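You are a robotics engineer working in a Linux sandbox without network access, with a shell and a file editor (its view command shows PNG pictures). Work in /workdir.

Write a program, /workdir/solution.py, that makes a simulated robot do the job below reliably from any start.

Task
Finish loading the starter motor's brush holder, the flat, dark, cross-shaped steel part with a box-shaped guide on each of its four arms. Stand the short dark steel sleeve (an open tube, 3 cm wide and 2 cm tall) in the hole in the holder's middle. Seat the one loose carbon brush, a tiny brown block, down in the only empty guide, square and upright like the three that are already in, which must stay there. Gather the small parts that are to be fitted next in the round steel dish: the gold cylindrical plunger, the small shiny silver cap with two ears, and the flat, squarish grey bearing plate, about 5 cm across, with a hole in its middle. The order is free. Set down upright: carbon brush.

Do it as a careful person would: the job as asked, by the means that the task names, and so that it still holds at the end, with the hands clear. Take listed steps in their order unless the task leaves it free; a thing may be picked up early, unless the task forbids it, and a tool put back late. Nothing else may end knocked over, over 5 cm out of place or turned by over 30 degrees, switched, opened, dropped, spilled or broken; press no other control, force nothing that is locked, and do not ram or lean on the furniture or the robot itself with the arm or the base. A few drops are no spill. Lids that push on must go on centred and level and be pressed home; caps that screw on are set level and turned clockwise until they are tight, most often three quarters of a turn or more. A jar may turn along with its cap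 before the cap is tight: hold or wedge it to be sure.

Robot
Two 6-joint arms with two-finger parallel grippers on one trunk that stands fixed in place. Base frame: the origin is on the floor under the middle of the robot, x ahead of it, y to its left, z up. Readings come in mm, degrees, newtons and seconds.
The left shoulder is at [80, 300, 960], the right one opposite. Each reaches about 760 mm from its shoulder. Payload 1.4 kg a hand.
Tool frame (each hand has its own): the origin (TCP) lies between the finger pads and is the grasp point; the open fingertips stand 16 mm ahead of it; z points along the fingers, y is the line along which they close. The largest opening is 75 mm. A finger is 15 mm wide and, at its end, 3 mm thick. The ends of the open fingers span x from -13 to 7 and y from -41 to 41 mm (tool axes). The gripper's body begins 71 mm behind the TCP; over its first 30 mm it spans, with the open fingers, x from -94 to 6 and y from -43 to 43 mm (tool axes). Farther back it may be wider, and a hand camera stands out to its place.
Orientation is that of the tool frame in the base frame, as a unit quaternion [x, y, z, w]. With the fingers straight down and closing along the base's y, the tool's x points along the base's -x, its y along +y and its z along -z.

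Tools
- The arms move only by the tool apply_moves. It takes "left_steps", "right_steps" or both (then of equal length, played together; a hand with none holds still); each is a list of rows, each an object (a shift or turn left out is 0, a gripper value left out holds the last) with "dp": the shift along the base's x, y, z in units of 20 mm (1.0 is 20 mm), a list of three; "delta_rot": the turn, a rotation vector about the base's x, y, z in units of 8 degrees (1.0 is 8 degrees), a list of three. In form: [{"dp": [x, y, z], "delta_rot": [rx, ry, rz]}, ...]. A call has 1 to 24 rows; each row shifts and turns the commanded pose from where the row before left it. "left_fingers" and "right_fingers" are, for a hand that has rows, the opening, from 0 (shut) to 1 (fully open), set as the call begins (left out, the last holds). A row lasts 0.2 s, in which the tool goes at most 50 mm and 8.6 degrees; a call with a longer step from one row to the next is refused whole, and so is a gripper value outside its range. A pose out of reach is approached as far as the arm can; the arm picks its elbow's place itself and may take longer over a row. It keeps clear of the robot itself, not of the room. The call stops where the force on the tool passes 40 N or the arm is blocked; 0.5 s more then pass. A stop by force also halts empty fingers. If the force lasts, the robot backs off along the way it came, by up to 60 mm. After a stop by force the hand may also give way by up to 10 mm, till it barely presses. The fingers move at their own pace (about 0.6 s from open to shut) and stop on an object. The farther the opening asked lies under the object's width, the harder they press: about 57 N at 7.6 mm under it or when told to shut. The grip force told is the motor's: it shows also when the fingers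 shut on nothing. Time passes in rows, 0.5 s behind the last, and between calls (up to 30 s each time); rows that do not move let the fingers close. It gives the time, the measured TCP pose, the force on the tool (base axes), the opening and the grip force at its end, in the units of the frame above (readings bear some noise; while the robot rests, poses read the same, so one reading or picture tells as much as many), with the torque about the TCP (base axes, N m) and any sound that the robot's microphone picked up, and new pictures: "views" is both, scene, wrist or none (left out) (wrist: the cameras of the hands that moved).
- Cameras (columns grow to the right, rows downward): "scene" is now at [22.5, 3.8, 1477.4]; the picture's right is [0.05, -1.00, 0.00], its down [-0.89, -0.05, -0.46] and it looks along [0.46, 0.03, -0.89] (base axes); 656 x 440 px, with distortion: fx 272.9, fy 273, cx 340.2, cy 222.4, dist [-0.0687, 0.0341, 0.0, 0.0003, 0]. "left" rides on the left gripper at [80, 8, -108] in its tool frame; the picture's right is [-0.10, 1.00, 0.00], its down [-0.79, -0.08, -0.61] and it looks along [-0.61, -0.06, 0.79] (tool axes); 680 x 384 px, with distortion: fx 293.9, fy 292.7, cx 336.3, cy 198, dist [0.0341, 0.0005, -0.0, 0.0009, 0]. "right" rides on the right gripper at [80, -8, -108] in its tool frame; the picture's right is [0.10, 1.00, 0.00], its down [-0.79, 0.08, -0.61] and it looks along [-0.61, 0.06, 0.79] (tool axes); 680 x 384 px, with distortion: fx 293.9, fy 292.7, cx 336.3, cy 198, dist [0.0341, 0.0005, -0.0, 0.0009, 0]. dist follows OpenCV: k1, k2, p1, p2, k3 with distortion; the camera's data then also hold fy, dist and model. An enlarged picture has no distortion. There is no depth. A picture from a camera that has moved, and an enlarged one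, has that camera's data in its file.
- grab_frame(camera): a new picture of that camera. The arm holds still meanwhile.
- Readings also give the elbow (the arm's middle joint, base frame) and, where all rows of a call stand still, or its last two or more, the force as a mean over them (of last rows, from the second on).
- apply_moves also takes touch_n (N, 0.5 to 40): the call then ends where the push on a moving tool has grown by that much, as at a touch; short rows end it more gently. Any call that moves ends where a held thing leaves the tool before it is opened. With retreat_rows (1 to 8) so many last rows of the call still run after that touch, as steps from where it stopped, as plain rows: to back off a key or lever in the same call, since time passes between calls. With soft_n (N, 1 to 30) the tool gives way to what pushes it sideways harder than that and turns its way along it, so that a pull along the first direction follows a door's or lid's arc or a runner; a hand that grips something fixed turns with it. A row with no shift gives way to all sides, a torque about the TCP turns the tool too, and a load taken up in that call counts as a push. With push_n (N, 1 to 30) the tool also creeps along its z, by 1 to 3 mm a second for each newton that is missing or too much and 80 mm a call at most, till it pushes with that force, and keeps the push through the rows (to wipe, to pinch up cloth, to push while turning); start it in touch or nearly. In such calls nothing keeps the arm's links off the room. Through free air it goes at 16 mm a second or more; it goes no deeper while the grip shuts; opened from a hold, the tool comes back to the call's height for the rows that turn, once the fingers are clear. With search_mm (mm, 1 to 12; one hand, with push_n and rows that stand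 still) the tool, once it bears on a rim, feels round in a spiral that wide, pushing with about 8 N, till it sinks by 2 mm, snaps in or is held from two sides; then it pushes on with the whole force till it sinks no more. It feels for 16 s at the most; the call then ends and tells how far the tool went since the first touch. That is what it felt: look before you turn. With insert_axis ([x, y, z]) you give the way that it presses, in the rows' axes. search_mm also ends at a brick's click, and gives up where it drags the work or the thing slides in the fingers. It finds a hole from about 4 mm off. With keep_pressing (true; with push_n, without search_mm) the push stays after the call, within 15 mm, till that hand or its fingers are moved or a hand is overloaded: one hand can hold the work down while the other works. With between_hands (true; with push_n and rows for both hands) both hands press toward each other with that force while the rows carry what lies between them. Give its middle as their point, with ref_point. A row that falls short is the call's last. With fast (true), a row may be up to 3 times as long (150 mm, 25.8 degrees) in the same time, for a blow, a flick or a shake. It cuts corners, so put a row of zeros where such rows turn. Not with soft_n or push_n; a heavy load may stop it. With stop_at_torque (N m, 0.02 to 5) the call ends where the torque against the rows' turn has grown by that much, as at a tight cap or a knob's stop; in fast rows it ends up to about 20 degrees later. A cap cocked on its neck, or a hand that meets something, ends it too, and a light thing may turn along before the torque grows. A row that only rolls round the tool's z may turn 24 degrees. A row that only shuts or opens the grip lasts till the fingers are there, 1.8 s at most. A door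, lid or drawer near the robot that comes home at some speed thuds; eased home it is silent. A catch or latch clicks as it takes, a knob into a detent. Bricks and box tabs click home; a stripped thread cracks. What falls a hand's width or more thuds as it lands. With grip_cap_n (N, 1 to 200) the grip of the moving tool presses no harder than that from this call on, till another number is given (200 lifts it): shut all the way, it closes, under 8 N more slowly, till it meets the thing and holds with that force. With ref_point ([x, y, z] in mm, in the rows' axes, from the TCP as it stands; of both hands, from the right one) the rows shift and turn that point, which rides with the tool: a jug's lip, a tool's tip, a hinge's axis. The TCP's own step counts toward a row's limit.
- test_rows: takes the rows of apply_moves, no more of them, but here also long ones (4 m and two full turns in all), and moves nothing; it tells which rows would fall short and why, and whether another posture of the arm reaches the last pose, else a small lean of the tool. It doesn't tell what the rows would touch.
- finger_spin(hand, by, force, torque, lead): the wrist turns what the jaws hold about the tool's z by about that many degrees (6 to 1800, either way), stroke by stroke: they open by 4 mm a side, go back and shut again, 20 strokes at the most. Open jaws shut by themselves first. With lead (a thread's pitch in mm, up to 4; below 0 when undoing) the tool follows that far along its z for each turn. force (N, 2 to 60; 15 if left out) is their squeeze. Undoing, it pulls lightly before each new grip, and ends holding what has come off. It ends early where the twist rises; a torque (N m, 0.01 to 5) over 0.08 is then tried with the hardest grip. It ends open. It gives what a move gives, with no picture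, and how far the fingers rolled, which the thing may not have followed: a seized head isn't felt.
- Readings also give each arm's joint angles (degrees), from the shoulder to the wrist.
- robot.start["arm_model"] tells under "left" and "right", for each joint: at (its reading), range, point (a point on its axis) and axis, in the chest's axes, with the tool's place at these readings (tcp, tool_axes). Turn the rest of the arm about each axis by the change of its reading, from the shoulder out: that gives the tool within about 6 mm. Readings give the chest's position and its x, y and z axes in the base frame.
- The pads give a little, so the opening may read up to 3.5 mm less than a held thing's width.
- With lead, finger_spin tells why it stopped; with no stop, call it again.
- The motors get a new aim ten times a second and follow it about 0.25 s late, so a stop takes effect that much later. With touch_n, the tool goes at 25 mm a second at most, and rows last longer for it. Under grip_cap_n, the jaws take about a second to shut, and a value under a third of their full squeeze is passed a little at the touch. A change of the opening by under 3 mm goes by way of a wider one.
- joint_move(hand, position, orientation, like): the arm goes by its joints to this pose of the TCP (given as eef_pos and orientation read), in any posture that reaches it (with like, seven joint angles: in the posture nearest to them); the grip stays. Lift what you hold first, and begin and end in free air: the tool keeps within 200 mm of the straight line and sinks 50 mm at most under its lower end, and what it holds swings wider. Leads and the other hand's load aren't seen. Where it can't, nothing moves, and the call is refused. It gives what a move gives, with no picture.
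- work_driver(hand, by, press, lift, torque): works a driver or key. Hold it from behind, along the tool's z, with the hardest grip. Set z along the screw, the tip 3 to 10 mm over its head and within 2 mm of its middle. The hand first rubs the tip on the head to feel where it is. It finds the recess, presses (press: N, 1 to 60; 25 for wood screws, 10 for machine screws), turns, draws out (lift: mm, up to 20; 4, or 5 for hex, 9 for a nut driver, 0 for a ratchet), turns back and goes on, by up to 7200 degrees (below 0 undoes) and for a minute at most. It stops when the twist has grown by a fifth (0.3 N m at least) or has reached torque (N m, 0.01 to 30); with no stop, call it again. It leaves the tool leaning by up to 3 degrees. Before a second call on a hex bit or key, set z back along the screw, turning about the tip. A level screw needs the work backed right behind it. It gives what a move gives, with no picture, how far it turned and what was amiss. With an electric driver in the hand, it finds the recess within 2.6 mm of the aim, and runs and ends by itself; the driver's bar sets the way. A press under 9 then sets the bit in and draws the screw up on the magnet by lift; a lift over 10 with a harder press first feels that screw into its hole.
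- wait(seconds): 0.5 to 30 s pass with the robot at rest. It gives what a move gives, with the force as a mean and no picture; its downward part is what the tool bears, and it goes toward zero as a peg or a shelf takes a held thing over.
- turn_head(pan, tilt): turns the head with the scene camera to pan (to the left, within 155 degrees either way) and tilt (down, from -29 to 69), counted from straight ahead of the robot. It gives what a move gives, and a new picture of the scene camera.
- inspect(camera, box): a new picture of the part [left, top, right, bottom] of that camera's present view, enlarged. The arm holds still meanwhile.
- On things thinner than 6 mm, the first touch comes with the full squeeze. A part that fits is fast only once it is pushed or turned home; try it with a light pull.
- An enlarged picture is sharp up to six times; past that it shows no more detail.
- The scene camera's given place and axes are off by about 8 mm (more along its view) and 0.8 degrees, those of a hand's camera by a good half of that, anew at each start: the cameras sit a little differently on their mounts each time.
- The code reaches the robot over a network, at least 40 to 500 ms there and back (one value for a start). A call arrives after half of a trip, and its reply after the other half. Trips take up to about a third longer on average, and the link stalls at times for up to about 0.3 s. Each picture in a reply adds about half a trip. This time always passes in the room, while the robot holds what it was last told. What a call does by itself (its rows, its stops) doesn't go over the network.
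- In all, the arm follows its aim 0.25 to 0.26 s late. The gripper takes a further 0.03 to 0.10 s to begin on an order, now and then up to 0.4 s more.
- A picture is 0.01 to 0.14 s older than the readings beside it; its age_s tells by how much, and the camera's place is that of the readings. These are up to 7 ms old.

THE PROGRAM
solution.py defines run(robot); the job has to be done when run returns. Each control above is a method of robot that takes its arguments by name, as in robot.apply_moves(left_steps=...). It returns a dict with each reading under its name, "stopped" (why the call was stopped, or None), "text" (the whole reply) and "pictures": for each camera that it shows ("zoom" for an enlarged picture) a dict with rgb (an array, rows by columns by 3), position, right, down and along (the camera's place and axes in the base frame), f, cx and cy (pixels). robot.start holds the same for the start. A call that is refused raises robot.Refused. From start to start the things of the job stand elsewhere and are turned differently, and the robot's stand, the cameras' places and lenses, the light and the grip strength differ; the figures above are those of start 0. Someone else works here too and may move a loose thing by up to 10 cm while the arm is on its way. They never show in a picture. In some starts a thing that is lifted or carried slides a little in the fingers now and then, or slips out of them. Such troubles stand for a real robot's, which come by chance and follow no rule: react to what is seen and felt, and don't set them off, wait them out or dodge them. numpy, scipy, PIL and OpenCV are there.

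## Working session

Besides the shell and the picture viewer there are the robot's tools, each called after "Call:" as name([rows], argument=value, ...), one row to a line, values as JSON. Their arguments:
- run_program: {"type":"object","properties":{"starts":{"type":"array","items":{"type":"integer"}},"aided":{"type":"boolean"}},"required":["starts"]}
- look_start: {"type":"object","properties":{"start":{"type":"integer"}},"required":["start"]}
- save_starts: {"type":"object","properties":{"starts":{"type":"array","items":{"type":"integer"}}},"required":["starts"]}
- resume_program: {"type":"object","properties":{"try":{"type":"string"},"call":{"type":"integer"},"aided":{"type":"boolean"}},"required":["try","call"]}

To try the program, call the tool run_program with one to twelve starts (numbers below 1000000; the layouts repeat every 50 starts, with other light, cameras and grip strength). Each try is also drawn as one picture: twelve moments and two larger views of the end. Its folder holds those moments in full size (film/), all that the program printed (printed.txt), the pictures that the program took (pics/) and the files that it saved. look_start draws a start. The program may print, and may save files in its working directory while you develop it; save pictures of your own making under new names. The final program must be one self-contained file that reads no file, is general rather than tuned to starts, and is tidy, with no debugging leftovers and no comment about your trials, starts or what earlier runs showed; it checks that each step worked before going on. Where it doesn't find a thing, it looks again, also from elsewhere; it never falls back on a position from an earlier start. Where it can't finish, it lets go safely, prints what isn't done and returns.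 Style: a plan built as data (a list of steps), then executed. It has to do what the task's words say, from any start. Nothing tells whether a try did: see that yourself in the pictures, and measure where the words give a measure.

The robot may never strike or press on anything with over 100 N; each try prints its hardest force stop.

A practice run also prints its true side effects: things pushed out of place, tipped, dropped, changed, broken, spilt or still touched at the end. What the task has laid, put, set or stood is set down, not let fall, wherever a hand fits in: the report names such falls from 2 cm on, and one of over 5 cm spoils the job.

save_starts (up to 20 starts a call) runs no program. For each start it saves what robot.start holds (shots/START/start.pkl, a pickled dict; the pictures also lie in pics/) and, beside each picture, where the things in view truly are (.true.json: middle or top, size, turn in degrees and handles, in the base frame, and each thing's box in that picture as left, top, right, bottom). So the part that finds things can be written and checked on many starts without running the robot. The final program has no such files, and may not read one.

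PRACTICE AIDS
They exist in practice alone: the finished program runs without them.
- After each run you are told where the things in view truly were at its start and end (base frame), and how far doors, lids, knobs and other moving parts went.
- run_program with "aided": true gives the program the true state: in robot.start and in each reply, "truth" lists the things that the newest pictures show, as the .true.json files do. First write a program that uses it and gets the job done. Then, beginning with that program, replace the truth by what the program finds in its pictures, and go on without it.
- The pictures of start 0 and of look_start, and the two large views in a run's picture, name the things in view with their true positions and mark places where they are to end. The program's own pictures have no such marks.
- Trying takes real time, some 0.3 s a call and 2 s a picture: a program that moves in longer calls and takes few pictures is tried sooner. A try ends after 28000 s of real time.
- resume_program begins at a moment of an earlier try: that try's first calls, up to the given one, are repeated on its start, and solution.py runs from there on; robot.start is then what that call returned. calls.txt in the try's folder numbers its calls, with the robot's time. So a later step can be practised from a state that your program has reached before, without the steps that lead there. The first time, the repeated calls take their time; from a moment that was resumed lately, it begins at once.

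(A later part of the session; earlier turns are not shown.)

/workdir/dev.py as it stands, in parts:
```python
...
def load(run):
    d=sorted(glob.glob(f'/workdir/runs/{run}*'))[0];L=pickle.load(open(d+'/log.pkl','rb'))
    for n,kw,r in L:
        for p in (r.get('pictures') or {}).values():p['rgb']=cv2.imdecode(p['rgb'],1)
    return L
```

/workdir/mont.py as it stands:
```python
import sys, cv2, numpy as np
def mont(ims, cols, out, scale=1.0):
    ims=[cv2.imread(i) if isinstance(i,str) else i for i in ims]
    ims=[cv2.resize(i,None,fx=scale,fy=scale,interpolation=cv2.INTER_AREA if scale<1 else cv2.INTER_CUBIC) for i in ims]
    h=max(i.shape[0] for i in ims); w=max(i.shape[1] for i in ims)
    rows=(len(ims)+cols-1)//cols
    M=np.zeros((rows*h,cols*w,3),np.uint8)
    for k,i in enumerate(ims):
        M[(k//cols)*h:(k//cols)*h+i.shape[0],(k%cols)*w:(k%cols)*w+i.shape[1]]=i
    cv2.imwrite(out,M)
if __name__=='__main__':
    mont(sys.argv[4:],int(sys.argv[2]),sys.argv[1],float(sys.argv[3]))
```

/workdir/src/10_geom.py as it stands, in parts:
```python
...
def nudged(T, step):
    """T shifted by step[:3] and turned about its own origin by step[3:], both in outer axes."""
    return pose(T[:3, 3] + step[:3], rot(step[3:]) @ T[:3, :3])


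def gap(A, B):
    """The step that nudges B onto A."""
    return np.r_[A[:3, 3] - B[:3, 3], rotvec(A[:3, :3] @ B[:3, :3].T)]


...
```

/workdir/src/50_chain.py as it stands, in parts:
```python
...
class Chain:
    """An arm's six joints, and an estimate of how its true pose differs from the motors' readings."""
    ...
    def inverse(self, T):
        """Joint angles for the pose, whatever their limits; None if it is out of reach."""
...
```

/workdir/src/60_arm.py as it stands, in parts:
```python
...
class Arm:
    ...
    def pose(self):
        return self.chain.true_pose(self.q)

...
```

```bash
cd /workdir && cat src/42_search* src/44_parts* src/45_map*
```

```text
def edge_field(view, corner, shape, z, mm):
    """The picture's sharp edges seen from above, as vectors of twice their angle, mm per pixel."""
    middle = [*(np.asarray(corner) + np.asarray(shape) * mm / 2), z]
    fine = int(np.clip(round(view.scale(middle) * mm), 1, 6))
    start, size = np.asarray(corner) - mm * (fine - 1) / (2 * fine), np.asarray(shape) * fine
    top = cv2.GaussianBlur(view.top_view(view.log, start, size, z, mm / fine), (0, 0), 0.7)
    top -= cv2.GaussianBlur(top, (0, 0), 2.5)
    known = cv2.erode(view.top_view(np.ones(view.size[::-1], np.uint8), start, size, z, mm / fine), np.ones((13, 13)))
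    dy, dx = (cv2.Scharr(top, cv2.CV_32F, *d) / 32 for d in ((1, 0), (0, 1)))
    power = (dx * dx + dy * dy).mean(2)
    field = np.dstack([(dx * dx - dy * dy).mean(2), 2 * (dx * dy).mean(2)]) * (known / (power + EDGE_SLOPE ** 2))[..., None]
    return cv2.GaussianBlur(cv2.resize(field, tuple(shape[::-1]), interpolation=cv2.INTER_AREA) * fine, (0, 0), 1.0)


def stencil(view, shape, T, z, mm, half, others):
    """What edge_field would show of the shape at T, and the area that it covers."""
    points, tangents, _ = shape.seen(T, view.eye, others)
    flat, ahead = (view.on_plane(view.project(p), z)[:, :2] for p in (points, points + 0.1 * tangents))
    middle = view.on_plane(view.project([*T[:2, 3], z]), z)[:2]
    cells = np.clip(np.round((flat - middle) / mm).astype(int) + half, 0, 2 * half)
    d = (ahead - flat) * 10
    length = np.linalg.norm(d, axis=1)[:, None] + 1e-6
    field, area = np.zeros((2 * half + 1,) * 2 + (2,), np.float32), np.zeros((2 * half + 1,) * 2, np.float32)
    np.add.at(field, tuple(cells.T), np.c_[d[:, 1] ** 2 - d[:, 0] ** 2, -2 * d[:, 0] * d[:, 1]] / length)
    field = cv2.GaussianBlur(field, (0, 0), 1.0)
    size = np.linalg.norm(field, axis=2, keepdims=True)
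    field /= np.sqrt(size + 0.3 * size.max() + 1e-6)
    if len(cells):
        cv2.fillConvexPoly(area, cv2.convexHull(cells[:, ::-1].astype(np.int32)), 1.0)
    return field / (np.linalg.norm(field) + 1e-6), cv2.dilate(area, np.ones((7, 7)))


def sweep(view, shape, rests, centre, reach, mm, others=(), count=3):
    """Tries the shape in each of its resting poses everywhere within reach of centre.

    Gives the count best matches and their poses, at places or in poses well apart."""
    middle = apply(rests[0], shape.points).mean(0)
    z, span = BENCH_Z + middle[2], round(reach / mm)
    slant = apart(view.eye, centre) / max(view.eye[2] - z, 40.0)
    half = int(max(np.max(np.hypot(p[:, 0], p[:, 1]) + slant * np.abs(p[:, 2] - middle[2]) * 1.2)
                   for p in (apply(rest, shape.points) for rest in rests)) / mm) + 5
    corner = np.asarray(centre[:2], float) - (span + half) * mm
    field = edge_field(view, corner, (2 * (span + half) + 1,) * 2, z, mm)
    energy = (field ** 2).sum(2)
    if energy.max() < 0.02:
        return []
    poses, matches = [on_bench(*centre[:2]) @ rest for rest in rests], []
    for T in poses:
        pattern, area = stencil(view, shape, T, z, mm, half, others)
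        around = np.maximum(cv2.matchTemplate(energy, area, cv2.TM_CCORR), 0) + 0.01 * area.sum()
        matches.append(cv2.matchTemplate(field, pattern, cv2.TM_CCORR) / np.sqrt(around + 1e-6))
    matches, found = np.array(matches), []
    for _ in range(count):
        k, i, j = np.unravel_index(matches.argmax(), matches.shape)
        found.append((matches[k, i, j], shifted(poses[k], ((i - span) * mm, (j - span) * mm, 0))))
        alike = [np.linalg.norm(gap(rest, rests[k])[3:]) < 25 for rest in rests]
        matches[alike, max(i - 4, 0):i + 5, max(j - 4, 0):j + 5] = -1
    return found


# ---------------------------------------------------------------- the things of the job (mm, origin under the middle)

RIM_Z, GUIDE_FLOOR_Z, GUIDE_RADIUS, DISH_FLOOR_Z = 13, 3, 26, 13
PIGTAIL = np.array([(3.1, 0.6, 8.6), (2.8, 0.9, 10.2), (2.1, 1.5, 11.2), (1.2, 2.1, 11.7), (0.2, 2.7, 11.9),
                    (-1.0, 3.2, 11.9), (-2.2, 3.5, 11.9)])
RED, YELLOW, BRIGHT = np.array([1, -0.5, -0.5]), np.array([0.5, 0.5, -1]), np.full(3, 1 / 3)


def spin(degrees):
    return pose(R=rot((0, 0, degrees)))


def circle(r, z, count=12):
    return np.array([apply(spin(a), (r, 0, z)) for a in np.arange(count) * 360 / count])


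def holder_shape():
    shape, floor = Shape(1.2), 3.5
    near, back, far, inner, outer = 15.7, 35.4, 37.0, 7.0, 8.57
    for T in map(spin, (0, 90, 180, 270)):
        def edge(a, b, bright=(0, 0, 0)):
            shape.line(apply(T, a), apply(T, b), apply(T, bright))

        shape.block((back, -outer, 0), (far, outer, RIM_Z), T)
        edge((far, -outer, RIM_Z), (far, outer, RIM_Z), (-1, 0, 0))
        edge((back, -inner, RIM_Z), (back, inner, RIM_Z), (1, 0, 0))
        edge((far, -outer, floor), (far, outer, floor))
        for s in (-1, 1):
            shape.block((near, s * inner, 0), (far, s * outer, RIM_Z), T)
            edge((near, s * outer, RIM_Z), (far, s * outer, RIM_Z), (0, -s, 0))
            edge((near, s * inner, RIM_Z), (back, s * inner, RIM_Z), (0, s, 0))
            edge((near, s * outer, floor), (far, s * outer, floor))
            for x in (near, far):
                edge((x, s * outer, floor), (x, s * outer, RIM_Z))
        shape.ring(2.15, (18.1, 18.1, 4.4), -1, T=T)
        shape.ring(16.7, (0, 0, floor), span=(32, 58), T=T)
        shape.ring(33.0, (0, 0, 2.5), span=(17, 73), T=T)
    return shape


def brush_shape():
    shape = Shape(0.6)
    shape.box((-5.4, -5.5, 0.3), (5.4, 5.5, 7.5))
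    return shape


def sleeve_shape():
    shape = Shape(1.2)
    shape.drum(15.35, 0.6, 15.35, 17.5)
    for z in (0.6, 17.5):
        shape.ring(15.35, (0, 0, z))
        shape.ring(12.35, (0, 0, z), 1)
    return shape


def cap_shape():
    shape, flange, corner = Shape(1.0), 1.5, 61.0
    shape.drum(10.9, flange, 10.9, 11.6)
    shape.drum(10.9, 11.6, 9.4, 13.1)
    shape.ring(10.9, (0, 0, flange))
    shape.ring(10.9, (0, 0, 11.6), -1)
    shape.ring(9.4, (0, 0, 13.1))
    for T in map(spin, (0, 180)):
        shape.ring(1.8, (17.5, 0, flange), 1, T=T)
        shape.ring(4.45, (17.5, 0, flange), span=(-corner, corner), T=T)
        shape.ring(12.95, (0, 0, flange), span=(corner, 180 - corner), T=T)
        for out in (rot((0, 0, corner))[:, 0], rot((0, 0, -corner))[:, 0]):
            shape.line(apply(T, 12.95 * out + flange * UP), apply(T, 4.45 * out + (17.5, 0, flange)))
    return shape


def plate_shape():
    shape, top = Shape(1.3), 2.9
    outline = [(-24.4, -16), (-22.7, -19.8), (-18.6, -21.5), (18.6, -21.5), (22.7, -19.8), (24.4, -16), (24.4, 11.2),
               (21.8, 16), (14.7, 20.6), (11.7, 21.5), (-18.6, 21.5), (-22.7, 19.8), (-24.4, 16)]
    shape.path([(x, y, top) for x, y in outline], closed=True)
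    for r, z, bright in ((15.9, top, 0), (13.5, 5.5, 0), (9.0, 5.5, 0), (6.2, 4.1, 1)):
        shape.ring(r, (1.5, 2.5, z), bright)
    for x, y in ((-19.3, 13.5), (-17.6, -14.5), (15.5, -15.5)):
        shape.ring(1.6, (x, y, top), 1)
    shape.box((-24.5, -4.2, top), (-22.6, 15.0, 9.0))
    return shape


def plunger_shape():
    shape, axis = Shape(1.3), pose((0, 0, 9.6), rot((0, 90, 0)))
    for r, a, b in ((9.4, -0.9, 35.6), (9.9, -6.7, -0.9), (4.8, -15.8, -6.7), (7.7, -20.5, -15.8)):
        shape.drum(r, a, r, b, axis)
        shape.ring(r, (0, 0, a), T=axis)
        shape.ring(r, (0, 0, b), T=axis)
    shape.box((-35.8, -4.1, 8.7), (-20.5, 4.1, 10.5))
    return shape


def dish_shape():
    shape = Shape(4.0)
    shape.ring(74.0, (0, 0, 41.5))
    shape.ring(63.0, (0, 0, 13.0))
    for T in map(spin, range(0, 360, 20)):
        shape.solid(apply(T, [(r + d, s * r * 0.176, z) for r, z in ((63.5, 5), (71, 40)) for d in (0, 1) for s in (-1, 1)]))
    return shape


@dataclass(eq=False)
class Kind:
    """How a thing looks, lies and is held."""
    name: str
    shape: Shape
    height: float
    grain: float            # mm per cell of the search for it
    headings: range
    mark: tuple = None      # points on it, a colour, and by how much they stand out from the bench in that colour
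    pinches: tuple = ()     # the point between the fingertips, the heading along which they close, and the width there
    lean: float = 0.0       # of the fingers, at which they hold it and the camera sees it best

    def __post_init__(self):
        flat = self.shape.points[:, :2]
        outline = np.vstack([flat[ConvexHull(flat).vertices], [0, 0]])
        self.radius = np.linalg.norm(outline, axis=1).max()
        self.bulk = np.array([(x, y, z) for x, y in outline for z in (0, self.height)])

    def rests(self):
        return [spin(a) for a in self.headings]

    def middle(self, T):
        return apply(T, self.height / 2 * UP)

    def tint(self, view, T):
        """How far (0 to 1) the picture shows the thing's telltale colour."""
        if self.mark is None:
            return 1.0
        points, colour, contrast = self.mark
        return float(np.clip(np.nan_to_num((view.colour(apply(T, points)) - view.bench) @ colour / contrast), 0, 1))


HOLDER = Kind("brush holder", holder_shape(), RIM_Z, 1.3, range(0, 90, 6))
DISH = Kind("dish", dish_shape(), 42, 2.5, range(1))
PLUNGER = Kind("plunger", plunger_shape(), 19.5, 1.3, range(0, 360, 6), ([(x, 0, 12) for x in range(5, 32, 4)], YELLOW, 0.4),
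               [((11, 0, 4), a, 18.8) for a in (90, 270)])
PLATE = Kind("bearing plate", plate_shape(), 9, 1.1, range(0, 360, 8), None,
             [((0, 0, 0), a, 43) for a in (90, 270)] + [((0, 2, 0), a, 48.9) for a in (0, 180)])
CAP = Kind("cap", cap_shape(), 13, 0.9, range(0, 180, 15), (circle(5, 13), BRIGHT, 0.6),
           [((0, 0, 3.5), a, 21.8) for a in range(0, 360, 15)])
SLEEVE = Kind("sleeve", sleeve_shape(), 18, 0.9, range(1), (circle(5, 17), -BRIGHT, 0.3),
              [((0, 0, 12.8), a, 30.6) for a in range(0, 360, 15)], -25)
BRUSH = Kind("carbon brush", brush_shape(), 13, 0.6, range(0, 360, 15), (PIGTAIL, RED, 0.45),
             [((0, 0, 4.5), a, 11.5) for a in range(0, 360, 90)], -30)
KINDS = (HOLDER, DISH, PLUNGER, PLATE, CAP, SLEEVE, BRUSH)


def recognise(kind, windows, reach, rests=None, slack=0.3, others=(), count=4, allowed=lambda T: True):
    """The best fit of the kind within reach of the centre of any window (view, centre), and that view.

    slack (mm) is the doubt about the bench's height. The score counts the telltale colour in."""
    hits = []
    for view, centre in windows:
        mm = max(kind.grain, 0.9 / view.scale([*centre[:2], BENCH_Z]))
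        found = sweep(view, kind.shape, rests or kind.rests(), centre, reach, mm, others, count)
        hits += [(match * (0.5 + kind.tint(view, T)), T, view, mm) for match, T in found if allowed(T)]
    best = Fit(np.eye(4), 0.0, 0.0), None
    for _, T, view, mm in sorted(hits, key=lambda hit: -hit[0])[:3 * count]:
        fit = fit_shape(view, kind.shape, T, (5, 5, slack, 0.3, 0.3, 8), mm * np.array([1.6, 1.2, 1, 0.7, 0.5]), others)
        fit.score *= 0.4 + 0.6 * kind.tint(view, fit.T)
        if fit.score > best[0].score:
            best = fit, view
    return best

# ---------------------------------------------------------------- the bench's own pattern as a map

class BenchMap:
    """A top view of the bench's mottling, by which a hand camera finds its true pose."""
    CORNER, SHAPE, PATCH = np.array([200, -620]), (580, 1240), 16

    def __init__(self, views):
        total, self.cover = np.zeros(self.SHAPE + (2,), np.float32), np.zeros(self.SHAPE, np.float32)
        for view in views:
            pattern, known = self.pattern(view, np.ones(view.size[::-1], np.uint8))
            total += pattern
            self.cover += known
        self.image = total / np.maximum(self.cover, 1)[..., None]

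    def pattern(self, view, mask):
        """Local contrast in brightness and hue, seen from above, and where it is known."""
        known = cv2.erode(view.top_view(mask, self.CORNER, self.SHAPE), np.ones((3, 3))).astype(np.float32)
        top = view.top_view(cv2.GaussianBlur(view.log, (0, 0), 0.7), self.CORNER, self.SHAPE)
        top = np.dstack([top.mean(2), 2 * (top[..., 0] - top[..., 2])]) * known[..., None]
        fine, wide = (cv2.GaussianBlur(top, (0, 0), s) / (cv2.GaussianBlur(known, (0, 0), s)[..., None] + 1e-4)
                      for s in (1.5, 6))
        return np.tanh((fine - wide) / 0.06) * known[..., None], known

    def matches(self, view, mask, reach):
        """Bench points, and the pixels at which the view shows them."""
        pattern, known = self.pattern(view, mask)
        half, edge = self.PATCH, self.PATCH + reach
        whole = cv2.erode(known * np.minimum(self.cover, 1), np.ones((2 * half + 1,) * 2))
        spots = np.argwhere(whole[edge:-edge:10, edge:-edge:10] > 0) * 10 + edge
        to_picture = view.plane_map(self.CORNER, BENCH_Z, 1.0)
        points, pixels = [], []
        for i, j in spots[np.linspace(0, len(spots) - 1, min(len(spots), 300)).astype(int)]:
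            match = cv2.matchTemplate(self.image[i - edge:i + edge + 1, j - edge:j + edge + 1],
                                      pattern[i - half:i + half + 1, j - half:j + half + 1], cv2.TM_CCORR_NORMED)
            _, best, _, (b, a) = cv2.minMaxLoc(match)
            if best > 0.4 and 0 < a < 2 * reach and 0 < b < 2 * reach:
                fine = [0.5 * (lo - hi) / min(lo - 2 * best + hi, -1e-6)
                        for lo, hi in (match[a - 1:a + 2:2, b], match[a, b - 1:b + 2:2])]
                points.append([*(self.CORNER + (i + a - reach, j + b - reach) + fine), BENCH_Z])
                u = to_picture @ (j, i, 1)
                pixels.append(u[:2] / u[2])
        return np.array(points), np.array(pixels)

    def locate(self, view, mask, pivot, covariance):
        """How to nudge the view about the pivot onto the pattern, and the information (inverse covariance) in that.

        covariance tells how far off the view may be. None if the pattern isn't found."""
        start, step, prior = view.T, np.zeros(6), np.linalg.inv(covariance)
        lever = np.sqrt(np.trace(covariance[:3, :3])) + 3 * np.sqrt(np.trace(covariance[3:, 3:]))
        for reach in (int(np.clip(2 * lever, 7, 36)), 4):
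            points, pixels = self.matches(view, mask, reach)
            if len(points) < 15:
                break
            points, pixels = np.repeat(points, 2, 0), pixels.ravel()
            normals = np.tile(np.eye(2), (len(points) // 2, 1))
            tolerance = np.array([0.45 * view.scale(p) for p in points]) + 0.15
            for attempt in range(4):
                rates = -pixel_rates(view, points, normals, pivot + step[:3]) / tolerance[:, None]
                miss = (pixels - view.project(points[::2]).ravel()) / tolerance + rates @ step
                if attempt == 0 and reach > 4:
                    step = consensus(rates, miss, prior)
                weight = np.repeat((1 + ((miss - rates @ step) ** 2).reshape(-1, 2).sum(1) / 2) ** -2, 2)
                information = rates.T * weight @ rates / 3
                evidence = rates.T * weight @ miss / 3
                step = np.linalg.solve(information + prior, evidence)
                view.T = nudged(pose(pivot), step) @ pose(-pivot) @ start
        view.T = start
        if len(points) < 30 or weight.sum() < max(30, 0.2 * len(weight)) or step @ prior @ step > 40:
            return None
        self.stats = weight.sum() / 2, len(weight) / 2, step @ prior @ step  #dbg
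        return np.linalg.solve(information + 1e-6 * prior, evidence), information


def consensus(rates, miss, prior):
    """The step that explains most of the matches (pairs of rows), from those that a few of them suggest."""
    rng = np.random.default_rng(0)
    best, most = np.zeros(6), 0.0
    for _ in range(150):
        rows = (2 * rng.integers(len(miss) // 2, size=(3, 1)) + [0, 1]).ravel()
        for _ in range(2):
            step = np.linalg.solve(rates[rows].T @ rates[rows] + prior, rates[rows].T @ miss[rows])
            agree = ((miss - rates @ step) ** 2).reshape(-1, 2).sum(1) < 9
            rows = np.repeat(agree, 2)
        merit = agree.sum() - 0.3 * step @ prior @ step
        if merit > most:
            best, most = step, merit
    return best
```

```bash
cd /workdir && cat src/70_shop* src/75_route*
```

```text
# ---------------------------------------------------------------- what is known of the bench

class Workshop:
    """The arms, the head, and where the things stand."""
    TILES = [(x, y) for x, row in ((390, (-375, -125, 125, 375)), (590, (-400, -133, 133, 400))) for y in row]

    def __init__(self, robot):
        self.robot = robot
        self.arms = [Arm(robot, side) for side in ("left", "right")]
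        self.head, self.head_pose, self.head_error = Camera(robot, "scene"), None, np.eye(4)
        self.places, self.map, self.clear_to = {}, None, 1000.0

    def terrain(self, margin, without=None):
        return Terrain({kind: T for kind, T in self.places.items() if kind is not without}, self.clear_to, margin)

    def move_empty(self, arm, goal, headroom=30):
        arm.travel(goal, self.terrain(20), hand_points(arm.width), headroom)

    def park(self, but=None):
        """Takes the arms out of the way, and out of the head's view of the bench."""
        for arm in self.arms:
            if arm is not but and np.linalg.norm(gap(arm.pose, arm.home)) > 40:
                self.move_empty(arm, arm.home, 60 if self.places else 120)

    # ---- with the head

    def head_view(self, centre, span=280):
        view = self.head.zoom(self.head_pose @ self.head_error, [*centre[:2], BENCH_Z], span)
        view.T = view.told @ self.head_error
        return view

    def survey(self):
        """Maps the bench and finds the things on it."""
        self.park()
        self.head_pose = View(self.robot.turn_head(pan=0, tilt=55)["pictures"]["scene"]).told
        tiles = [(self.head_view(centre), centre) for centre in self.TILES]
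        self.level_head(tiles)
        for view, _ in tiles:
            view.T = view.told @ self.head_error
        self.map = BenchMap([view for view, _ in tiles])
        for kind in KINDS:
            self.spot(kind, tiles)

    def level_head(self, tiles):
        """Corrects the head camera's height and tilt by the holder, which is flat and of known size."""
        fit, _ = recognise(HOLDER, quarters(tiles), 70, count=2)
        if fit.score < 0.25:
            raise Setback("the brush holder is not to be seen")
        view = self.head_view(fit.p, 200)
        fit = fit_shape(view, HOLDER.shape, fit.T, (20, 20, 15, 1, 1, 5), (1.5, 1, 1, 1, 0.7, 0.7, 0.7, 0.7))
        righting = pose(view.eye, rot(np.degrees(np.cross(fit.T[:3, 2], UP)))) @ pose(-view.eye)
        righting[2, 3] += BENCH_Z - apply(righting, fit.p)[2]
        self.head_error = inv(view.told) @ righting @ view.T
        note("head", fit.score, gap(view.told @ self.head_error, view.told))  #dbg

    def spot(self, kind, tiles):
        """Finds the thing on the bench in those of the head's pictures, if they show it."""
        def free(T):
            return all(apart(T[:3, 3], at[:3, 3]) > 0.9 * other.radius for other, at in self.places.items() if other is not kind)

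        fit, view = recognise(kind, quarters(tiles), 70, count=4 if kind is BRUSH else 2, allowed=free)
        note("spot", kind.name, round(fit.score, 2), fit.p, round(fit.yaw), versus(self, kind, fit.T))  #dbg
        if fit.score < 0.25:
            return False
        if kind is HOLDER:
            fit.T = min((fit.T @ spin(a) for a in (0, 90, 180, 270)), key=lambda T: brush_signs(view, T))
        if kind is DISH:
            fit.T = on_bench(*fit.p[:2], heading(min((fit.p - arm.chain.points[0] for arm in self.arms), key=np.linalg.norm)))
        self.places[kind] = fit.T
        self.clear_to = max(apply(T, other.bulk)[:, 0].max() for other, T in self.places.items()) + 25
        return True

    def find(self, kind):
        """Looks for the thing with the head: round where it was last, then all over the bench."""
        self.park()
        last = self.places.pop(kind, None)
        for centres in ([last[:2, 3]] if last is not None else [], self.TILES):
            if centres and self.spot(kind, [(self.head_view(centre), centre) for centre in centres]):
                return
        raise Setback(f"the {kind.name} is not to be seen")

    # ---- with a hand's camera

    def calibrate(self, arm):
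        """Finds the camera's place on the hand, and the arm's errors, over the near part of the bench."""
        if not arm.calibrated:
            x, y = self.places[HOLDER][0, 3] - 90, np.sign(arm.home[1, 3])
            for across, closing in ((330, 90), (170, 90 + 40 * y)):
                self.move_empty(arm, pose((x, across * y, BENCH_Z + 85), tool_turn(closing, 0)))
                arm.calibrated = arm.calibrated or arm.find_fingertips() > 0.35
                self.take_bearings(arm)

    def take_bearings(self, arm, load=None):
        """Learns where the hand truly is from the bench's pattern; load is the kind of thing that it holds."""
        view = arm.frame()
        mask = np.zeros(view.size[::-1], np.uint8)
        mask[6:-6, 8:-8] = 1
        hand = hand_points(arm.width)
        covered = [apply(arm.pose, hand[hand[:, 0] < 20])]
        covered += [apply(T, kind.bulk * (1.1, 1.1, 1)) for kind, T in self.places.items()]
        for points in covered:
            points = points[apply(inv(view.T), points)[:, 2] > 10]
            if len(points) > 2:
                cv2.fillConvexPoly(mask, cv2.convexHull(np.clip(view.project(points), -5e3, 5e3).astype(np.int32)), 0)
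        T = arm.pose
        found = self.map.locate(view, mask, T[:3, 3], arm.chain.covariance(arm.q))
        if found is not None:
            arm.chain.learn(arm.q, nudged(T, found[0]), found[1])
        note("  bearings", arm.side[0], *((gap(arm.pose, T), np.round(self.map.stats)) if found else ("FAILED",)))  #dbg
        view.T = arm.pose @ arm.mount
        return view

    def sight(self, arm, kind, reach, hidden_by=(), turns=None):
        """Fits the thing in a close-up, within reach mm of where it should be. Tells whether it is there."""
        T = self.places[kind]
        view = arm.close_up(kind.middle(T), 1.7 * (kind.radius + reach))
        rise = T[2, 3] - BENCH_Z
        turns = turns or ((0,) if len(kind.headings) == 1 else range(0, 360, 15) if kind is BRUSH else (0, -7, 7))
        rests = [pose((0, 0, rise * (rise > 2.5)), rot((0, 0, heading(T[:3, 0]) + turn))) for turn in turns]
        others = [arm.fingers()] + [(other.shape, self.places[other]) for other in hidden_by]
        fit, _ = recognise(kind, [(view, T[:3, 3])], reach, rests, 1.0, others)
        note("  sight", kind.name, round(fit.score, 2), round(fit.shown), gap(fit.T, T), versus(self, kind, fit.T))  #dbg
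        show(view, kind.name, (kind.shape, fit.T if fit.score else T, others))  #dbg
        if fit.score < 0.25:
            return False
        self.places[kind] = fit.T
        return True


def quarters(tiles):
    return [(view, (x + dx, y + dy)) for view, (x, y) in tiles for dx, dy in product((-50, 50), (-65, 65))]


def brush_signs(view, holder):
    """How much of a brush's copper lead shows in the guide on the holder's x axis."""
    seat = holder @ pose((GUIDE_RADIUS, 0, GUIDE_FLOOR_Z))
    return max(BRUSH.tint(view, seat @ spin(a)) for a in (0, 90, 180, 270))

# ---------------------------------------------------------------- choosing how to hold a thing and where to put it

PICK_SPARE, RELEASE_SPARE = 14.0, 7.0       # mm by which the fingers stand open round a thing
LEANS = (-35, -30, -20, -10, 0, 10, 20, 30, 37, 42, 46, 49)


@dataclass
class Grasp:
    arm: Arm
    tool: np.ndarray        # the tool's pose in the thing's frame
    width: float
    cost: float


@dataclass
class Seat:
    """A pose for a thing, in the frame of its base (None for the bench)."""
    base: Kind
    offset: np.ndarray
    cost: float = 0.0

    def place(self, places):
        return self.offset if self.base is None else places[self.base] @ self.offset


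def over_rim(tool, holder):
    """The tool's pose, raised till the fingertips stay above the holder's guides."""
    return shifted(tool, max(holder[2, 3] + RIM_Z + 0.3 - apply(tool, TIP_CORNERS)[:, 2].min(), 0) * UP)


class Router:
    """Finds the grasp and the seat that suit the arms best."""

    def __init__(self, shop, kind):
        self.shop, self.kind = shop, kind
        self.terrain = shop.terrain(4, without=kind)
        self.hands = {opening: hand_points(opening) for _, _, width in kind.pinches
                      for opening in (width + PICK_SPARE, width + RELEASE_SPARE)}
        self.grasps = [Grasp(arm, pinching(point, closing, lean), width, ((lean - kind.lean) / 45) ** 2)
                       for arm in shop.arms for point, closing, width in kind.pinches for lean in LEANS]

    def strain(self, grasp, tool, spare):
        """Grows as the joints near their limits on coming down there; infinite if the hand doesn't get there."""
        chain = grasp.arm.chain
        if apart(tool[:3, 3], chain.points[0]) > 700:
            return np.inf
        q = chain.solve(tool)
        if chain.room(q) < 3 or self.terrain.clearance(apply(tool, self.hands[grasp.width + spare])) < -1.5:
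            return np.inf
        room = min(chain.room(q), chain.room(chain.solve(shifted(tool, 55 * UP))))
        return np.inf if room < 3 else 2 * np.exp(-room / 6) + np.exp((46 - q[2]) / 7)

    def picking(self, grasp, T):
        return self.strain(grasp, T @ grasp.tool, PICK_SPARE)

    def placing(self, grasp, seat):
        tool, cost = seat.place(self.shop.places) @ grasp.tool, seat.cost
        if seat.base is HOLDER:
            tool = over_rim(tool, self.shop.places[HOLDER])
            along, across = tool[:3, 1] @ self.shop.places[HOLDER][:3, :2]
            # Fingers hold the brush across its guide, where the fit is tight, and the sleeve between the guides.
            cost += 2 * abs(along) if self.kind is BRUSH else 1.5 * (along ** 2 - across ** 2) ** 2
        return cost + self.strain(grasp, tool, RELEASE_SPARE)

    def best_pair(self, priced, seats):
        """The least cost, and its grasp and seat, from (cost, grasp) pairs."""
        best = np.inf, None, None
        for (price, grasp), seat in sorted(product(priced, seats), key=lambda pair: pair[0][0] + pair[1].cost):
            if price + seat.cost >= best[0] - 0.1:
                break
            cost = price + self.placing(grasp, seat)
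            if cost < best[0]:
                best = cost, grasp, seat
        return best

    def route(self, seats):
        """A grasp and one of the seats; or a seat on the bench, if it is better to take the thing anew from there."""
        T = self.shop.places[self.kind]
        picks = []
        for grasp in self.grasps:
            detour = np.linalg.norm(gap(T @ grasp.tool, grasp.arm.pose)[3:]) / 100
            picks.append((grasp.cost + self.picking(grasp, T) + 0.3 * min(detour, 1), grasp))
        picks = sorted((pick for pick in picks if pick[0] < np.inf), key=lambda pick: pick[0])
        if not picks:
            raise Setback(f"no hand gets at the {self.kind.name}")
        best = self.best_pair(picks, seats)
        if best[0] > 2.0:
            best = min(best, self.relay(picks, seats), key=lambda route: route[0])
        if best[0] == np.inf:
            raise Setback(f"no hand gets the {self.kind.name} to its place")
        note("route", self.kind.name, round(best[0], 2), best[1].arm.side, "lean", round(np.degrees(np.arcsin(-best[1].tool[2, 0]))), "closing", round(heading((T @ best[1].tool)[:3, 1])), best[2].base and best[2].base.name, best[2].offset[:3, 3])  #dbg
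        return best[1:]

    def relay(self, picks, seats):
        stride = max(len(self.kind.pinches) // 2, 1) if len(self.kind.pinches) > 4 else 1
        seconds = [grasp for k, grasp in enumerate(self.grasps) if k // len(LEANS) % stride == 0]
        seconds = sorted(((self.best_pair([(grasp.cost, grasp)], seats)[0], grasp) for grasp in seconds), key=lambda s: s[0])
        firsts = [(price - grasp.cost, grasp) for price, grasp in picks[:4] + picks[4::max(len(picks) // 6, 1)]]
        best = np.inf, None, None
        for seat in self.bench_seats():
            onward = 1.0 + min(price + self.picking(grasp, seat.offset) for price, grasp in seconds[:5])
            if onward + seat.cost < best[0]:
                cost, grasp, _ = self.best_pair(firsts, [seat])
                if onward + cost < best[0]:
                    best = onward + cost, grasp, seat
        return best

    def bench_seats(self):
        """Free places among the things, the nearest to this one first."""
        spots = np.array([T[:2, 3] for T in self.shop.places.values()])
        hull = ConvexHull(spots).equations
        terrain, here = self.shop.terrain(self.kind.radius + 22, without=self.kind), self.shop.places[self.kind][:2, 3]
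        grid = product(*(np.arange(lo, hi, 35) for lo, hi in zip(spots.min(0), spots.max(0))))
        free = [p for p in grid if (hull @ (*p, 1)).max() < 25 and terrain.clearance(np.array([(*p, BENCH_Z)])) >= 0]
        return [Seat(None, on_bench(*p, yaw), apart(p, here) / 600)
                for p in sorted(free, key=lambda p: apart(p, here)) for yaw in range(0, 360, 30)]
```

```bash
cd /workdir && cat src/80_skill* src/85_plan* src/90_dbg* dev.py fake.py
```

```text
# ---------------------------------------------------------------- picking up and setting down

GRIP_N = 20


class Carry:
    """One hand taking one thing from where it is to a seat."""

    def __init__(self, shop, kind):
        self.shop, self.kind = shop, kind
        self.grasp = self.arm = self.seat = self.hold = None

    def reach_for(self, seats):
        """Brings a hand above the thing, and settles grasp and seat by what its camera sees there."""
        shop, kind = self.shop, self.kind
        looked = False
        for _ in range(5):
            self.grasp, self.seat = Router(shop, kind).route(seats(shop, kind))
            self.arm = arm = self.grasp.arm
            hover = shifted(shop.places[kind] @ self.grasp.tool, (kind.height + 14) * UP)
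            if looked and np.all(np.abs(gap(hover, arm.pose)) < 12):
                return
            shop.park(but=arm)
            if not arm.calibrated:
                shop.calibrate(arm)
            arm.set_fingers(self.grasp.width + PICK_SPARE)
            shop.move_empty(arm, hover, 14)
            arm.land(shifted(hover, max(arm.pose[2, 3] - hover[2, 3] - 30, 0) * UP))
            shop.take_bearings(arm)
            looked = shop.sight(arm, kind, 14)
            if not looked:
                shop.find(kind)
        raise Setback(f"the {kind.name} is not where it seemed to be")

    def take(self):
        """Comes down round the thing and grips it."""
        shop, kind, arm = self.shop, self.kind, self.arm
        goal = shop.places[kind] @ self.grasp.tool
        press = 2.0 * (kind is PLATE)
        arm.land(shifted(goal, (kind.height + 4) * UP))
        for _ in range(4):
            arm.land(shifted(goal, -press * UP), 0 if press else 0.5)
            miss = gap(arm.pose, goal)
            note("  take miss", miss)  #dbg
            if np.hypot(*miss[:2]) < 2.0 and abs(miss[2]) < (0.8 if self.seat.base is HOLDER else 1.5):
                break
        arm.set_fingers(self.grasp.width + 1.5, GRIP_N)
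        arm.set_fingers(self.grasp.width - 5, GRIP_N)
        self.hold = self.squared(inv(arm.pose) @ shop.places[kind])
        note("  width", arm.width, self.grasp.width)  #dbg
        self.check_grip()
        arm.go(arm.upward(22))
        self.look_at_load()

    def squared(self, hold):
        """The thing's pose in the hand, once the pads have centred it and turned it flat against them."""
        planned = inv(self.grasp.tool)
        step = gap(hold, planned)
        return nudged(planned, step * (1, 0, 1, 0, 1, 0))

    def check_grip(self):
        if not -3 < self.arm.width - self.grasp.width < 2:
            raise Setback(f"the {self.kind.name} is not properly between the fingers")

    def look_at_load(self):
        """Finds how the thing now sits in the fingers."""
        kind, arm = self.kind, self.arm
        self.check_grip()
        view = arm.close_up(kind.middle(arm.pose @ self.hold), 2 * kind.radius + 14)
        T, others = arm.pose @ self.hold, [arm.fingers()]
        along = unit(np.cross(arm.pose[:3, 1], UP))
        axes = np.array([along, np.cross(UP, along), UP]).T
        fit = max((fit_shape(view, kind.shape, shifted(T, offset * along), (3, 1, 0.5, 0.4, 1.5, 0.4),
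                             kind.grain * np.array([2, 1.4, 1, 0.7, 0.5]), others, T, axes)
                   for offset in (0, -1.5, 1.5, -3, 3)), key=lambda fit: fit.score)
        note("  load", kind.name, round(fit.score, 2), round(fit.shown), gap(inv(arm.pose) @ fit.T, self.hold), arm.width, versus(self.shop, kind, fit.T))  #dbg
        show(view, "held " + kind.name, (kind.shape, fit.T, others))  #dbg
        if fit.score > 0.25:
            self.hold = inv(arm.pose) @ fit.T
        self.shop.places[kind] = arm.pose @ self.hold

    def goal(self, lift=0.0):
        """The tool's pose at which it lets go, or at which the thing is lift mm above its base's top."""
        T = self.seat.place(self.shop.places)
        tool = T @ inv(self.hold)
        if lift:
            base = self.seat.base
            top = BENCH_Z if base is None else self.shop.places[base][2, 3] + base.height
            return shifted(tool, (top + lift - T[2, 3]) * UP)
        return over_rim(tool, self.shop.places[HOLDER]) if self.seat.base is HOLDER else shifted(tool, -1.5 * UP)

    def look_at_seat(self, reach):
        shop, arm, base = self.shop, self.arm, self.seat.base
        shop.places[self.kind] = arm.pose @ self.hold
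        shop.take_bearings(arm)
        if base is not None and not shop.sight(arm, base, reach, [self.kind]):
            raise Setback(f"the {base.name} is not where it was")
        self.look_at_load()

    def bring(self):
        """Carries the thing to its seat and lowers it there."""
        shop, kind, arm = self.shop, self.kind, self.arm
        points = np.vstack([hand_points(arm.width), apply(self.hold, kind.bulk)])
        arm.travel(self.goal(14), shop.terrain(14, without=kind), points, 12)
        arm.land(self.goal(14))
        self.look_at_seat(14)
        if self.seat.base is not HOLDER:
            arm.land(self.goal(), 0)
            note("  put miss", gap(arm.pose, self.goal()))  #dbg
            return
        for _ in range(4):
            arm.land(self.goal(6))
            self.look_at_seat(4)
            for tries in range(2, 6):
                arm.land(self.goal(6), 1 / tries)
                miss = gap(arm.pose, self.goal(6))
                note("  hover miss", miss)  #dbg
                if np.hypot(*miss[:2]) < 0.7:
                    break
            arm.land(self.goal(), 0)
            miss = gap(arm.pose, self.goal())
            note("  insert miss", miss)  #dbg
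            self.look_at_seat(4)
            miss = gap(arm.pose, self.goal())
            note("  seen miss", miss)  #dbg
            rise = (arm.pose @ self.hold)[2, 3] - self.seat.place(shop.places)[2, 3]
            note("  rise", rise)  #dbg
            if np.hypot(*miss[:2]) < 1.6 and (miss[2] < 1.2 if kind is BRUSH else rise < 1.8):
                return
        raise Setback(f"the {kind.name} doesn't go in")

    def let_go(self):
        """Opens the fingers, draws the hand up, and looks at what it left."""
        shop, kind, arm = self.shop, self.kind, self.arm
        arm.set_fingers(self.grasp.width + RELEASE_SPARE, GRIP_N)
        T = arm.pose @ self.hold
        shop.places[kind] = pose([*T[:2, 3], self.seat.place(shop.places)[2, 3]], rot((0, 0, heading(T[:3, 0]))))
        self.hold = None
        arm.go(arm.upward(30))
        base = self.seat.base
        return shop.sight(arm, kind, 6, [base] if base else [], (0, -7, 7))

# ---------------------------------------------------------------- the job

def guide_seats(shop, kind):
    return [Seat(HOLDER, pose((GUIDE_RADIUS, 0, GUIDE_FLOOR_Z)) @ spin(a)) for a in (0, 180)]


def bore_seats(shop, kind):
    return [Seat(HOLDER, spin(a)) for a in range(0, 360, 15)]


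def dish_seats(slot):
    """Free places on the dish's floor, as near to the slot as may be."""
    def seats(shop, kind):
        terrain, found = shop.terrain(3, without=kind), []
        spots = sorted((p for p in product(range(-32, 33, 4), repeat=2) if np.hypot(*p) < 34), key=lambda p: apart(p, slot))
        body = np.vstack([kind.bulk * share for share in (0.3, 0.6, 1.0)])
        for yaw in range(0, 360, 20):
            for spot in spots:
                seat = Seat(DISH, pose((*spot, DISH_FLOOR_Z)) @ spin(yaw), apart(spot, slot) / 20)
                if terrain.clearance(apply(seat.place(shop.places), body)) > -3:
                    found.append(seat)
                    break
        return found
    return seats


@dataclass
class Step:
    words: str
    kind: Kind
    base: Kind
    seats: callable


PLAN = (
    Step("lay the bearing plate in the dish", PLATE, DISH, dish_seats((-22, -17))),
    Step("lay the cap in the dish", CAP, DISH, dish_seats((30, -14))),
    Step("lay the plunger in the dish", PLUNGER, DISH, dish_seats((0, 31))),
    Step("seat the carbon brush in the empty guide", BRUSH, HOLDER, guide_seats),
    Step("stand the sleeve in the holder's middle", SLEEVE, HOLDER, bore_seats),
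)


def run(robot):
    robot = Recorder(robot)  #dbg
    shop = Workshop(robot)
    shop.survey()
    for step in PLAN:
        checkpoint(shop)  #dbg
        for _ in range(3):
            carry = Carry(shop, step.kind)
            try:
                carry.reach_for(step.seats)
                carry.take()
                carry.bring()
                seen = carry.let_go()
                if carry.seat.base is step.base:
                    note("DONE", step.words, seen, loud=True)  #dbg
                    break
            except Setback as trouble:
                note("SETBACK", step.words, trouble, loud=True)  #dbg
                if carry.arm:
                    carry.arm.set_fingers(carry.grasp.width + PICK_SPARE)
                    carry.arm.go(carry.arm.upward(30))
                shop.find(step.kind)
                shop.find(step.base)
    shop.park()

import pickle, os, traceback
np.set_printoptions(precision=2,suppress=True,linewidth=250,floatmode='fixed',sign=' ')
DBG=dict(n=0,truth={},log=[],lines=[],t0=time.time(),pics=0,on=False)
TRUE_NAME=dict(zip(KINDS,['brush holder','steel parts dish','solenoid plunger','bearing plate','shaft cap','keeper sleeve','worn carbon brush']))
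def note(*a,quiet=False,loud=False):
    s=f"{DBG['n']:3d} "+' '.join(str(x) for x in a if x is not None and not (isinstance(x,str) and not x))
    DBG['lines'].append(s)
    if loud or (not DBG['on'] and not quiet): print(s)
def show(view,tag,*items):
    if not DBG['on']: return
    im=cv2.resize(cv2.convertScaleAbs(view.rgb[...,::-1],alpha=1.3),None,fx=1.5,fy=1.5,interpolation=cv2.INTER_CUBIC)
    for it,col in zip(items,[(0,255,0),(0,255,255),(255,255,0),(255,0,255)]*3):
        P=it[0].seen(it[1],view.eye,it[2] if len(it)>2 else ())[0]
        for u,v in (view.project(P)+.5)*1.5-.5 if len(P) else ():
            if abs(u)<1e4 and abs(v)<1e4: cv2.circle(im,(int(u*16),int(v*16)),14,col,-1,cv2.LINE_AA,4)
    cv2.putText(im,f"{DBG['n']} {tag}",(5,25),0,.9,(255,255,0),2)
    cv2.imwrite(f"o{DBG['n']:03d}_{tag.replace(' ','_')}.jpg",im)
def versus(shop,kind,T):
    t=DBG['truth'].get(TRUE_NAME[kind])
    if not t or 'centre' not in t: return ''
    return f"| true-est {np.r_[np.array(t['centre'][:2])-T[:2,3],t['foot_top_z'][0]-T[2,3],wrap(t.get('yaw',0)-heading(T[:3,0]))]}"
class Recorder:
    def __init__(self,robot):
        self.r=robot;self.start=robot.start;self.Refused=robot.Refused;self.keep('start',{},robot.start)
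    def keep(self,name,kw,r):
        for t in r.get('truth') or []: DBG['truth'][t['name']]=t
        r=dict(r)
        if r.get('pictures'):
            DBG['pics']+=1
            r['pictures']={k:dict(p,rgb=cv2.imencode('.png',np.ascontiguousarray(p['rgb']))[1]) for k,p in r['pictures'].items()}
        DBG['log'].append((name,kw,r))
    def __getattr__(self,name):
        def call(**kw):
            r=getattr(self.r,name)(**kw);DBG['n']+=1;self.keep(name,kw,r);return r
        return call
_run=run
def run(robot):
    DBG.update(on=True,n=0,log=[],lines=[],truth={},t0=time.time(),pics=0)
    try: _run(robot)
    except Exception: note('CRASH',traceback.format_exc()[-900:],loud=True)
    finally:
        note('calls',DBG['n'],'pics',DBG['pics'],'wall',round(time.time()-DBG['t0']),'cpu',round(time.process_time()),loud=True)
        open('notes.txt','w').write('\n'.join(DBG['lines'])+'\n');pickle.dump(DBG['log'],open('log.pkl','wb'))
def checkpoint(shop):
    if not DBG['on']: return
    arms=[dict(error=a.chain.error,doubt=a.chain.doubt,last=a.chain.last_fixed,q=a.q,aim=a.aim,mount=a.mount,width=a.width,calibrated=a.calibrated) for a in shop.arms]
    pickle.dump(dict(arms=arms,places={k.name:T for k,T in shop.places.items()},map=(shop.map.image,shop.map.cover),head=(shop.head_pose,shop.head_error,shop.clear_to)),open(f"cp{DBG['n']}.pkl",'wb'))
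def restore(robot,run,n):
    d=f'/workdir/runs/{run}';c=pickle.load(open(f'{d}/cp{n}.pkl','rb'));S=pickle.load(open(d+'/log.pkl','rb'))[0][2]
    for p in S['pictures'].values():p['rgb']=cv2.imdecode(p['rgb'],1)
    robot=Recorder(robot);robot.start=S;robot.keep('start',{},S);DBG['log']=DBG['log'][-1:];shop=Workshop(robot);DBG['n']=n
    for a,s in zip(shop.arms,c['arms']):
        a.chain.error,a.chain.doubt,a.chain.last_fixed,a.q,a.aim,a.mount,a.width,a.calibrated=s.values()
    shop.places={k:c['places'][k.name] for k in KINDS if k.name in c['places']}
    shop.map=BenchMap([]);shop.map.image,shop.map.cover=c['map'];shop.head_pose,shop.head_error,shop.clear_to=c['head']
    return shop
import glob,pickle,os
for _f in sorted(glob.glob('/workdir/src/*.py')): exec(compile(open(_f).read(),_f,'exec'))
from mont import mont
np.set_printoptions(precision=2,suppress=True,linewidth=200,floatmode='fixed',sign=' ')
def draw(view,items,z=2,crop=None,gain=1.4):
    im=cv2.resize(cv2.convertScaleAbs(view.rgb[...,::-1],alpha=gain),None,fx=z,fy=z,interpolation=cv2.INTER_CUBIC);allp=[]
    for it,col in zip(items,[(0,255,0),(0,255,255),(255,255,0),(255,0,255),(0,0,255),(255,128,0)]*3):
        P=it[0].seen(it[1],view.eye,it[2] if len(it)>2 else ())[0]
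        if not len(P):continue
        uv=(view.project(P)+.5)*z-.5;allp.append(uv)
        for u,v in uv:
            if abs(u)<1e4 and abs(v)<1e4: cv2.circle(im,(int(u*16),int(v*16)),12,col,-1,cv2.LINE_AA,4)
    if crop:
        c=np.vstack(allp);c=(c.min(0)+c.max(0))/2
        im=cv2.getRectSubPix(im,crop,(float(c[0]),float(c[1])))
    return im
def load(run):
    d=sorted(glob.glob(f'/workdir/runs/{run}*'))[0];L=pickle.load(open(d+'/log.pkl','rb'))
    for n,kw,r in L:
        for p in (r.get('pictures') or {}).values():p['rgb']=cv2.imdecode(p['rgb'],1)
    return L
# offline dry run: ideal arm, true places, no pictures -> tests planner and motion code
from dev import *
import json,sys
class Fake:
    class Refused(Exception):pass
    def __init__(s,S):
        s.start=S;s.T={h:pose(S[h+'_eef_pos'],Rotation.from_quat(S[h+'_orientation']).as_matrix()) for h in('left','right')};s.w={h:75 for h in s.T};s.rows=0;s.calls=0;s.held=0
        s.C={h:Chain(S,h) for h in s.T};s.min3=99
    def apply_moves(s,**kw):
        h='left' if 'left_steps' in kw else 'right';assert 1<=len(kw[h+'_steps'])<=24;s.calls+=1
        for r in kw[h+'_steps']:
            st=np.r_[np.array(r['dp'])*20,np.array(r['delta_rot'])*8];assert np.linalg.norm(st[:3])<=50 and np.linalg.norm(st[3:])<=8.6
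            s.T[h]=nudged(s.T[h],st);s.rows+=1;q=s.C[h].inverse(s.T[h]);s.min3=min(s.min3,q[2])
        if h+'_fingers' in kw:s.w[h]=max(kw[h+'_fingers']*75,s.held)
        return {h+'_eef_pos':s.T[h][:3,3],h+'_orientation':Rotation.from_matrix(s.T[h][:3,:3]).as_quat(),h+'_gripper_width':s.w[h],'stopped':None}
def truth(n):
    tr={}
    for f in glob.glob(f'shots/{n}/pics/*.true.json'):
        J=json.load(open(f));J=J if isinstance(J,list) else J.get('things',J)
        for x in J:tr[x['name']]=x
    return tr
if __name__=='__main__':
  Arm.PLAY=Arm.PLAY*0
  Workshop.take_bearings=lambda *a:None;Workshop.sight=lambda *a:True;Carry.look_at_load=lambda s:None;Workshop.calibrate=lambda *a:None
  lines=[];globals()['note']=None
  import dev
  dev.note=lambda *a,**k:lines.append(a) if a[0]=='route' else None
  for n in map(int,sys.argv[1:]):
    S=pickle.load(open(f'shots/{n}/start.pkl','rb'));tr=truth(n)
    if any(TRUE_NAME[k] not in tr for k in KINDS):print(n,'not all shown');continue
    R=Fake(S);shop=Workshop(R);shop.park();t=time.time();out=[]
    for k in KINDS:x=tr[TRUE_NAME[k]];shop.places[k]=on_bench(*x['centre'][:2],x.get('yaw',0))
    p=shop.places[DISH][:3,3];shop.places[DISH]=on_bench(*p[:2],heading(min((p-a.chain.points[0] for a in shop.arms),key=np.linalg.norm)))
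    shop.clear_to=max(apply(T,o.bulk)[:,0].max() for o,T in shop.places.items())+25
    for step in PLAN:
        for _ in range(3):
            c=Carry(shop,step.kind)
            try:
                c.reach_for(step.seats);R.held=c.grasp.width;c.take();c.bring();c.let_go();R.held=0;a=lines[-1]
                out.append(f"{a[1].split()[-1][:5]}:{a[3][0]}{a[5]}/{a[2]:.1f}"+('' if c.seat.base else '>'))
                if c.seat.base:break
            except Setback as e:out.append('!'+str(e));break
    print(n,*out,f'| {R.calls}c {R.rows}r j3>{R.min3:.0f} {time.time()-t:.0f}s')
```

```bash
cd /workdir && python -c "
import pickle,numpy as np
np.set_printoptions(precision=1,suppress=True,linewidth=200)
for s in (4,13):
    R=pickle.load(open(f'runs/016_start{s}/R.pkl','rb')).reshape(3,10,7,6)
    for p in range(3):
        print(s,p,'x',R[p,:,0,0],'y',R[p,:,0,1],'z',R[p,:,0,2])
    D=np.diff(R,axis=1)
    print((D.std(1)/2**.5).mean(0)[:,:3].round(2).tolist())
"
```

```text
4 0 x [ -1.4  -2.3  -3.8  -5.2  -6.8  -8.6  -8.2 -10.8  -9.4 -13.2] y [-0.3  0.2  0.5  1.1  1.6  1.   1.7  1.9 -0.4  1.7] z [ 0.  -0.5 -0.5 -0.7  1.4  0.5  0.6  0.9  1.  -2.1]
4 1 x [ 0.7 -1.  -2.2 -4.2 -3.7 -5.6 -7.2 -6.7 -7.7 -9.7] y [0.5 0.9 1.7 1.6 2.7 2.2 3.3 3.2 3.7 4.4] z [ 0.6  0.5 -3.1 -4.1 -3.5 -3.7 -2.7 -1.4 -2.9 -1.4]
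4 2 x [0.9 0.5 0.6 2.1 0.6 1.5 1.7 2.2 2.  1.8] y [ 0.  -0.4  0.1 -0.5 -0.9  0.  -0.9  1.  -0.5 -1. ] z [ 1.   2.5  0.1  2.6 -0.9 -1.5 -0.7 -2.7  0.3 -0.7]
[[0.75, 0.62, 1.17], [0.71, 0.67, 0.89], [0.58, 0.55, 0.87], [0.79, 0.59, 1.63], [0.76, 0.52, 0.94], [0.72, 0.37, 1.21], [0.78, 0.45, 1.54]]
13 0 x [ -1.9  -3.8  -4.8  -5.7  -8.3  -9.7  -8.5 -11.1 -12.3 -14.4] y [-0.6 -0.3  0.9  0.8  1.   1.5  1.4  1.7  1.3  1.2] z [2.5 1.  3.1 3.8 4.8 4.6 4.1 1.  1.1 1.3]
13 1 x [ -0.1  -1.   -3.4  -2.5  -5.3  -4.8  -4.6  -6.1  -6.7 -10. ] y [-1.1  0.3  1.   1.7  2.4  3.8  3.2  4.2  4.2  3.7] z [ 3.9  4.4 -1.6  4.5 -1.9  6.5  0.1  0.6 -0.  -2.1]
13 2 x [-1.1  1.2 -0.1 -1.5 -0.9 -1.7 -2.1 -2.2 -1.9 -0.7] y [ 0.3  1.9  1.4  0.4  0.  -0.3 -1.9 -2.6 -1.9 -2. ] z [-2.7  2.1  1.1 -1.  -0.6  0.2 -0.5  0.4 -0.8 -0.8]
[[0.86, 0.48, 1.96], [0.84, 0.58, 1.8], [0.94, 0.56, 1.66], [0.93, 0.72, 1.65], [0.89, 0.64, 1.74], [0.97, 0.45, 2.22], [1.27, 0.8, 2.0]]
```

```bash
cd /workdir && cat > /tmp/a.py <<'E'
from dev import *
for run in ('016_start4','015_start4'):
    try: L=load(run)
    except Exception as e: print(e);continue
    S=L[0][2];h='right'
    T=pose(S[h+'_eef_pos'],Rotation.from_quat(S[h+'_orientation']).as_matrix());C=Chain(S,h)
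    for i,(n,kw,r) in enumerate(L[1:],1):
        if h+'_steps' not in kw: continue
        for row in kw[h+'_steps']: T=nudged(T,np.r_[np.array(row['dp'])*20,np.array(row['delta_rot'])*8])
        M=pose(r[h+'_eef_pos'],Rotation.from_quat(r[h+'_orientation']).as_matrix())
        if i<22 or i%14==0: print(i,len(kw[h+'_steps']),'cmd',T[:3,3],'meas-cmd',gap(M,T),C.inverse(M)-C.inverse(T),r['stopped'])
        if i>130: break
E
PYTHONPATH=. python /tmp/a.py; ls runs | tail -8
```

```text
014_start4
014_start7
014_start8
014_start9
015_start11
015_start14
016_start13
016_start4Traceback (most recent call last):
  File "/tmp/a.py", line 1, in <module>
    from dev import *
  File "/workdir/dev.py", line 2, in <module>
    for _f in sorted(glob.glob('/workdir/src/*.py')): exec(compile(open(_f).read(),_f,'exec'))
                                                      ~~~~^^^^^^^^^^^^^^^^^^^^^^^^^^^^^^^^^^^^
  File "/workdir/src/10_geom.py", line 5, in <module>
    import cv2
ModuleNotFoundError: No module named 'cv2'
```

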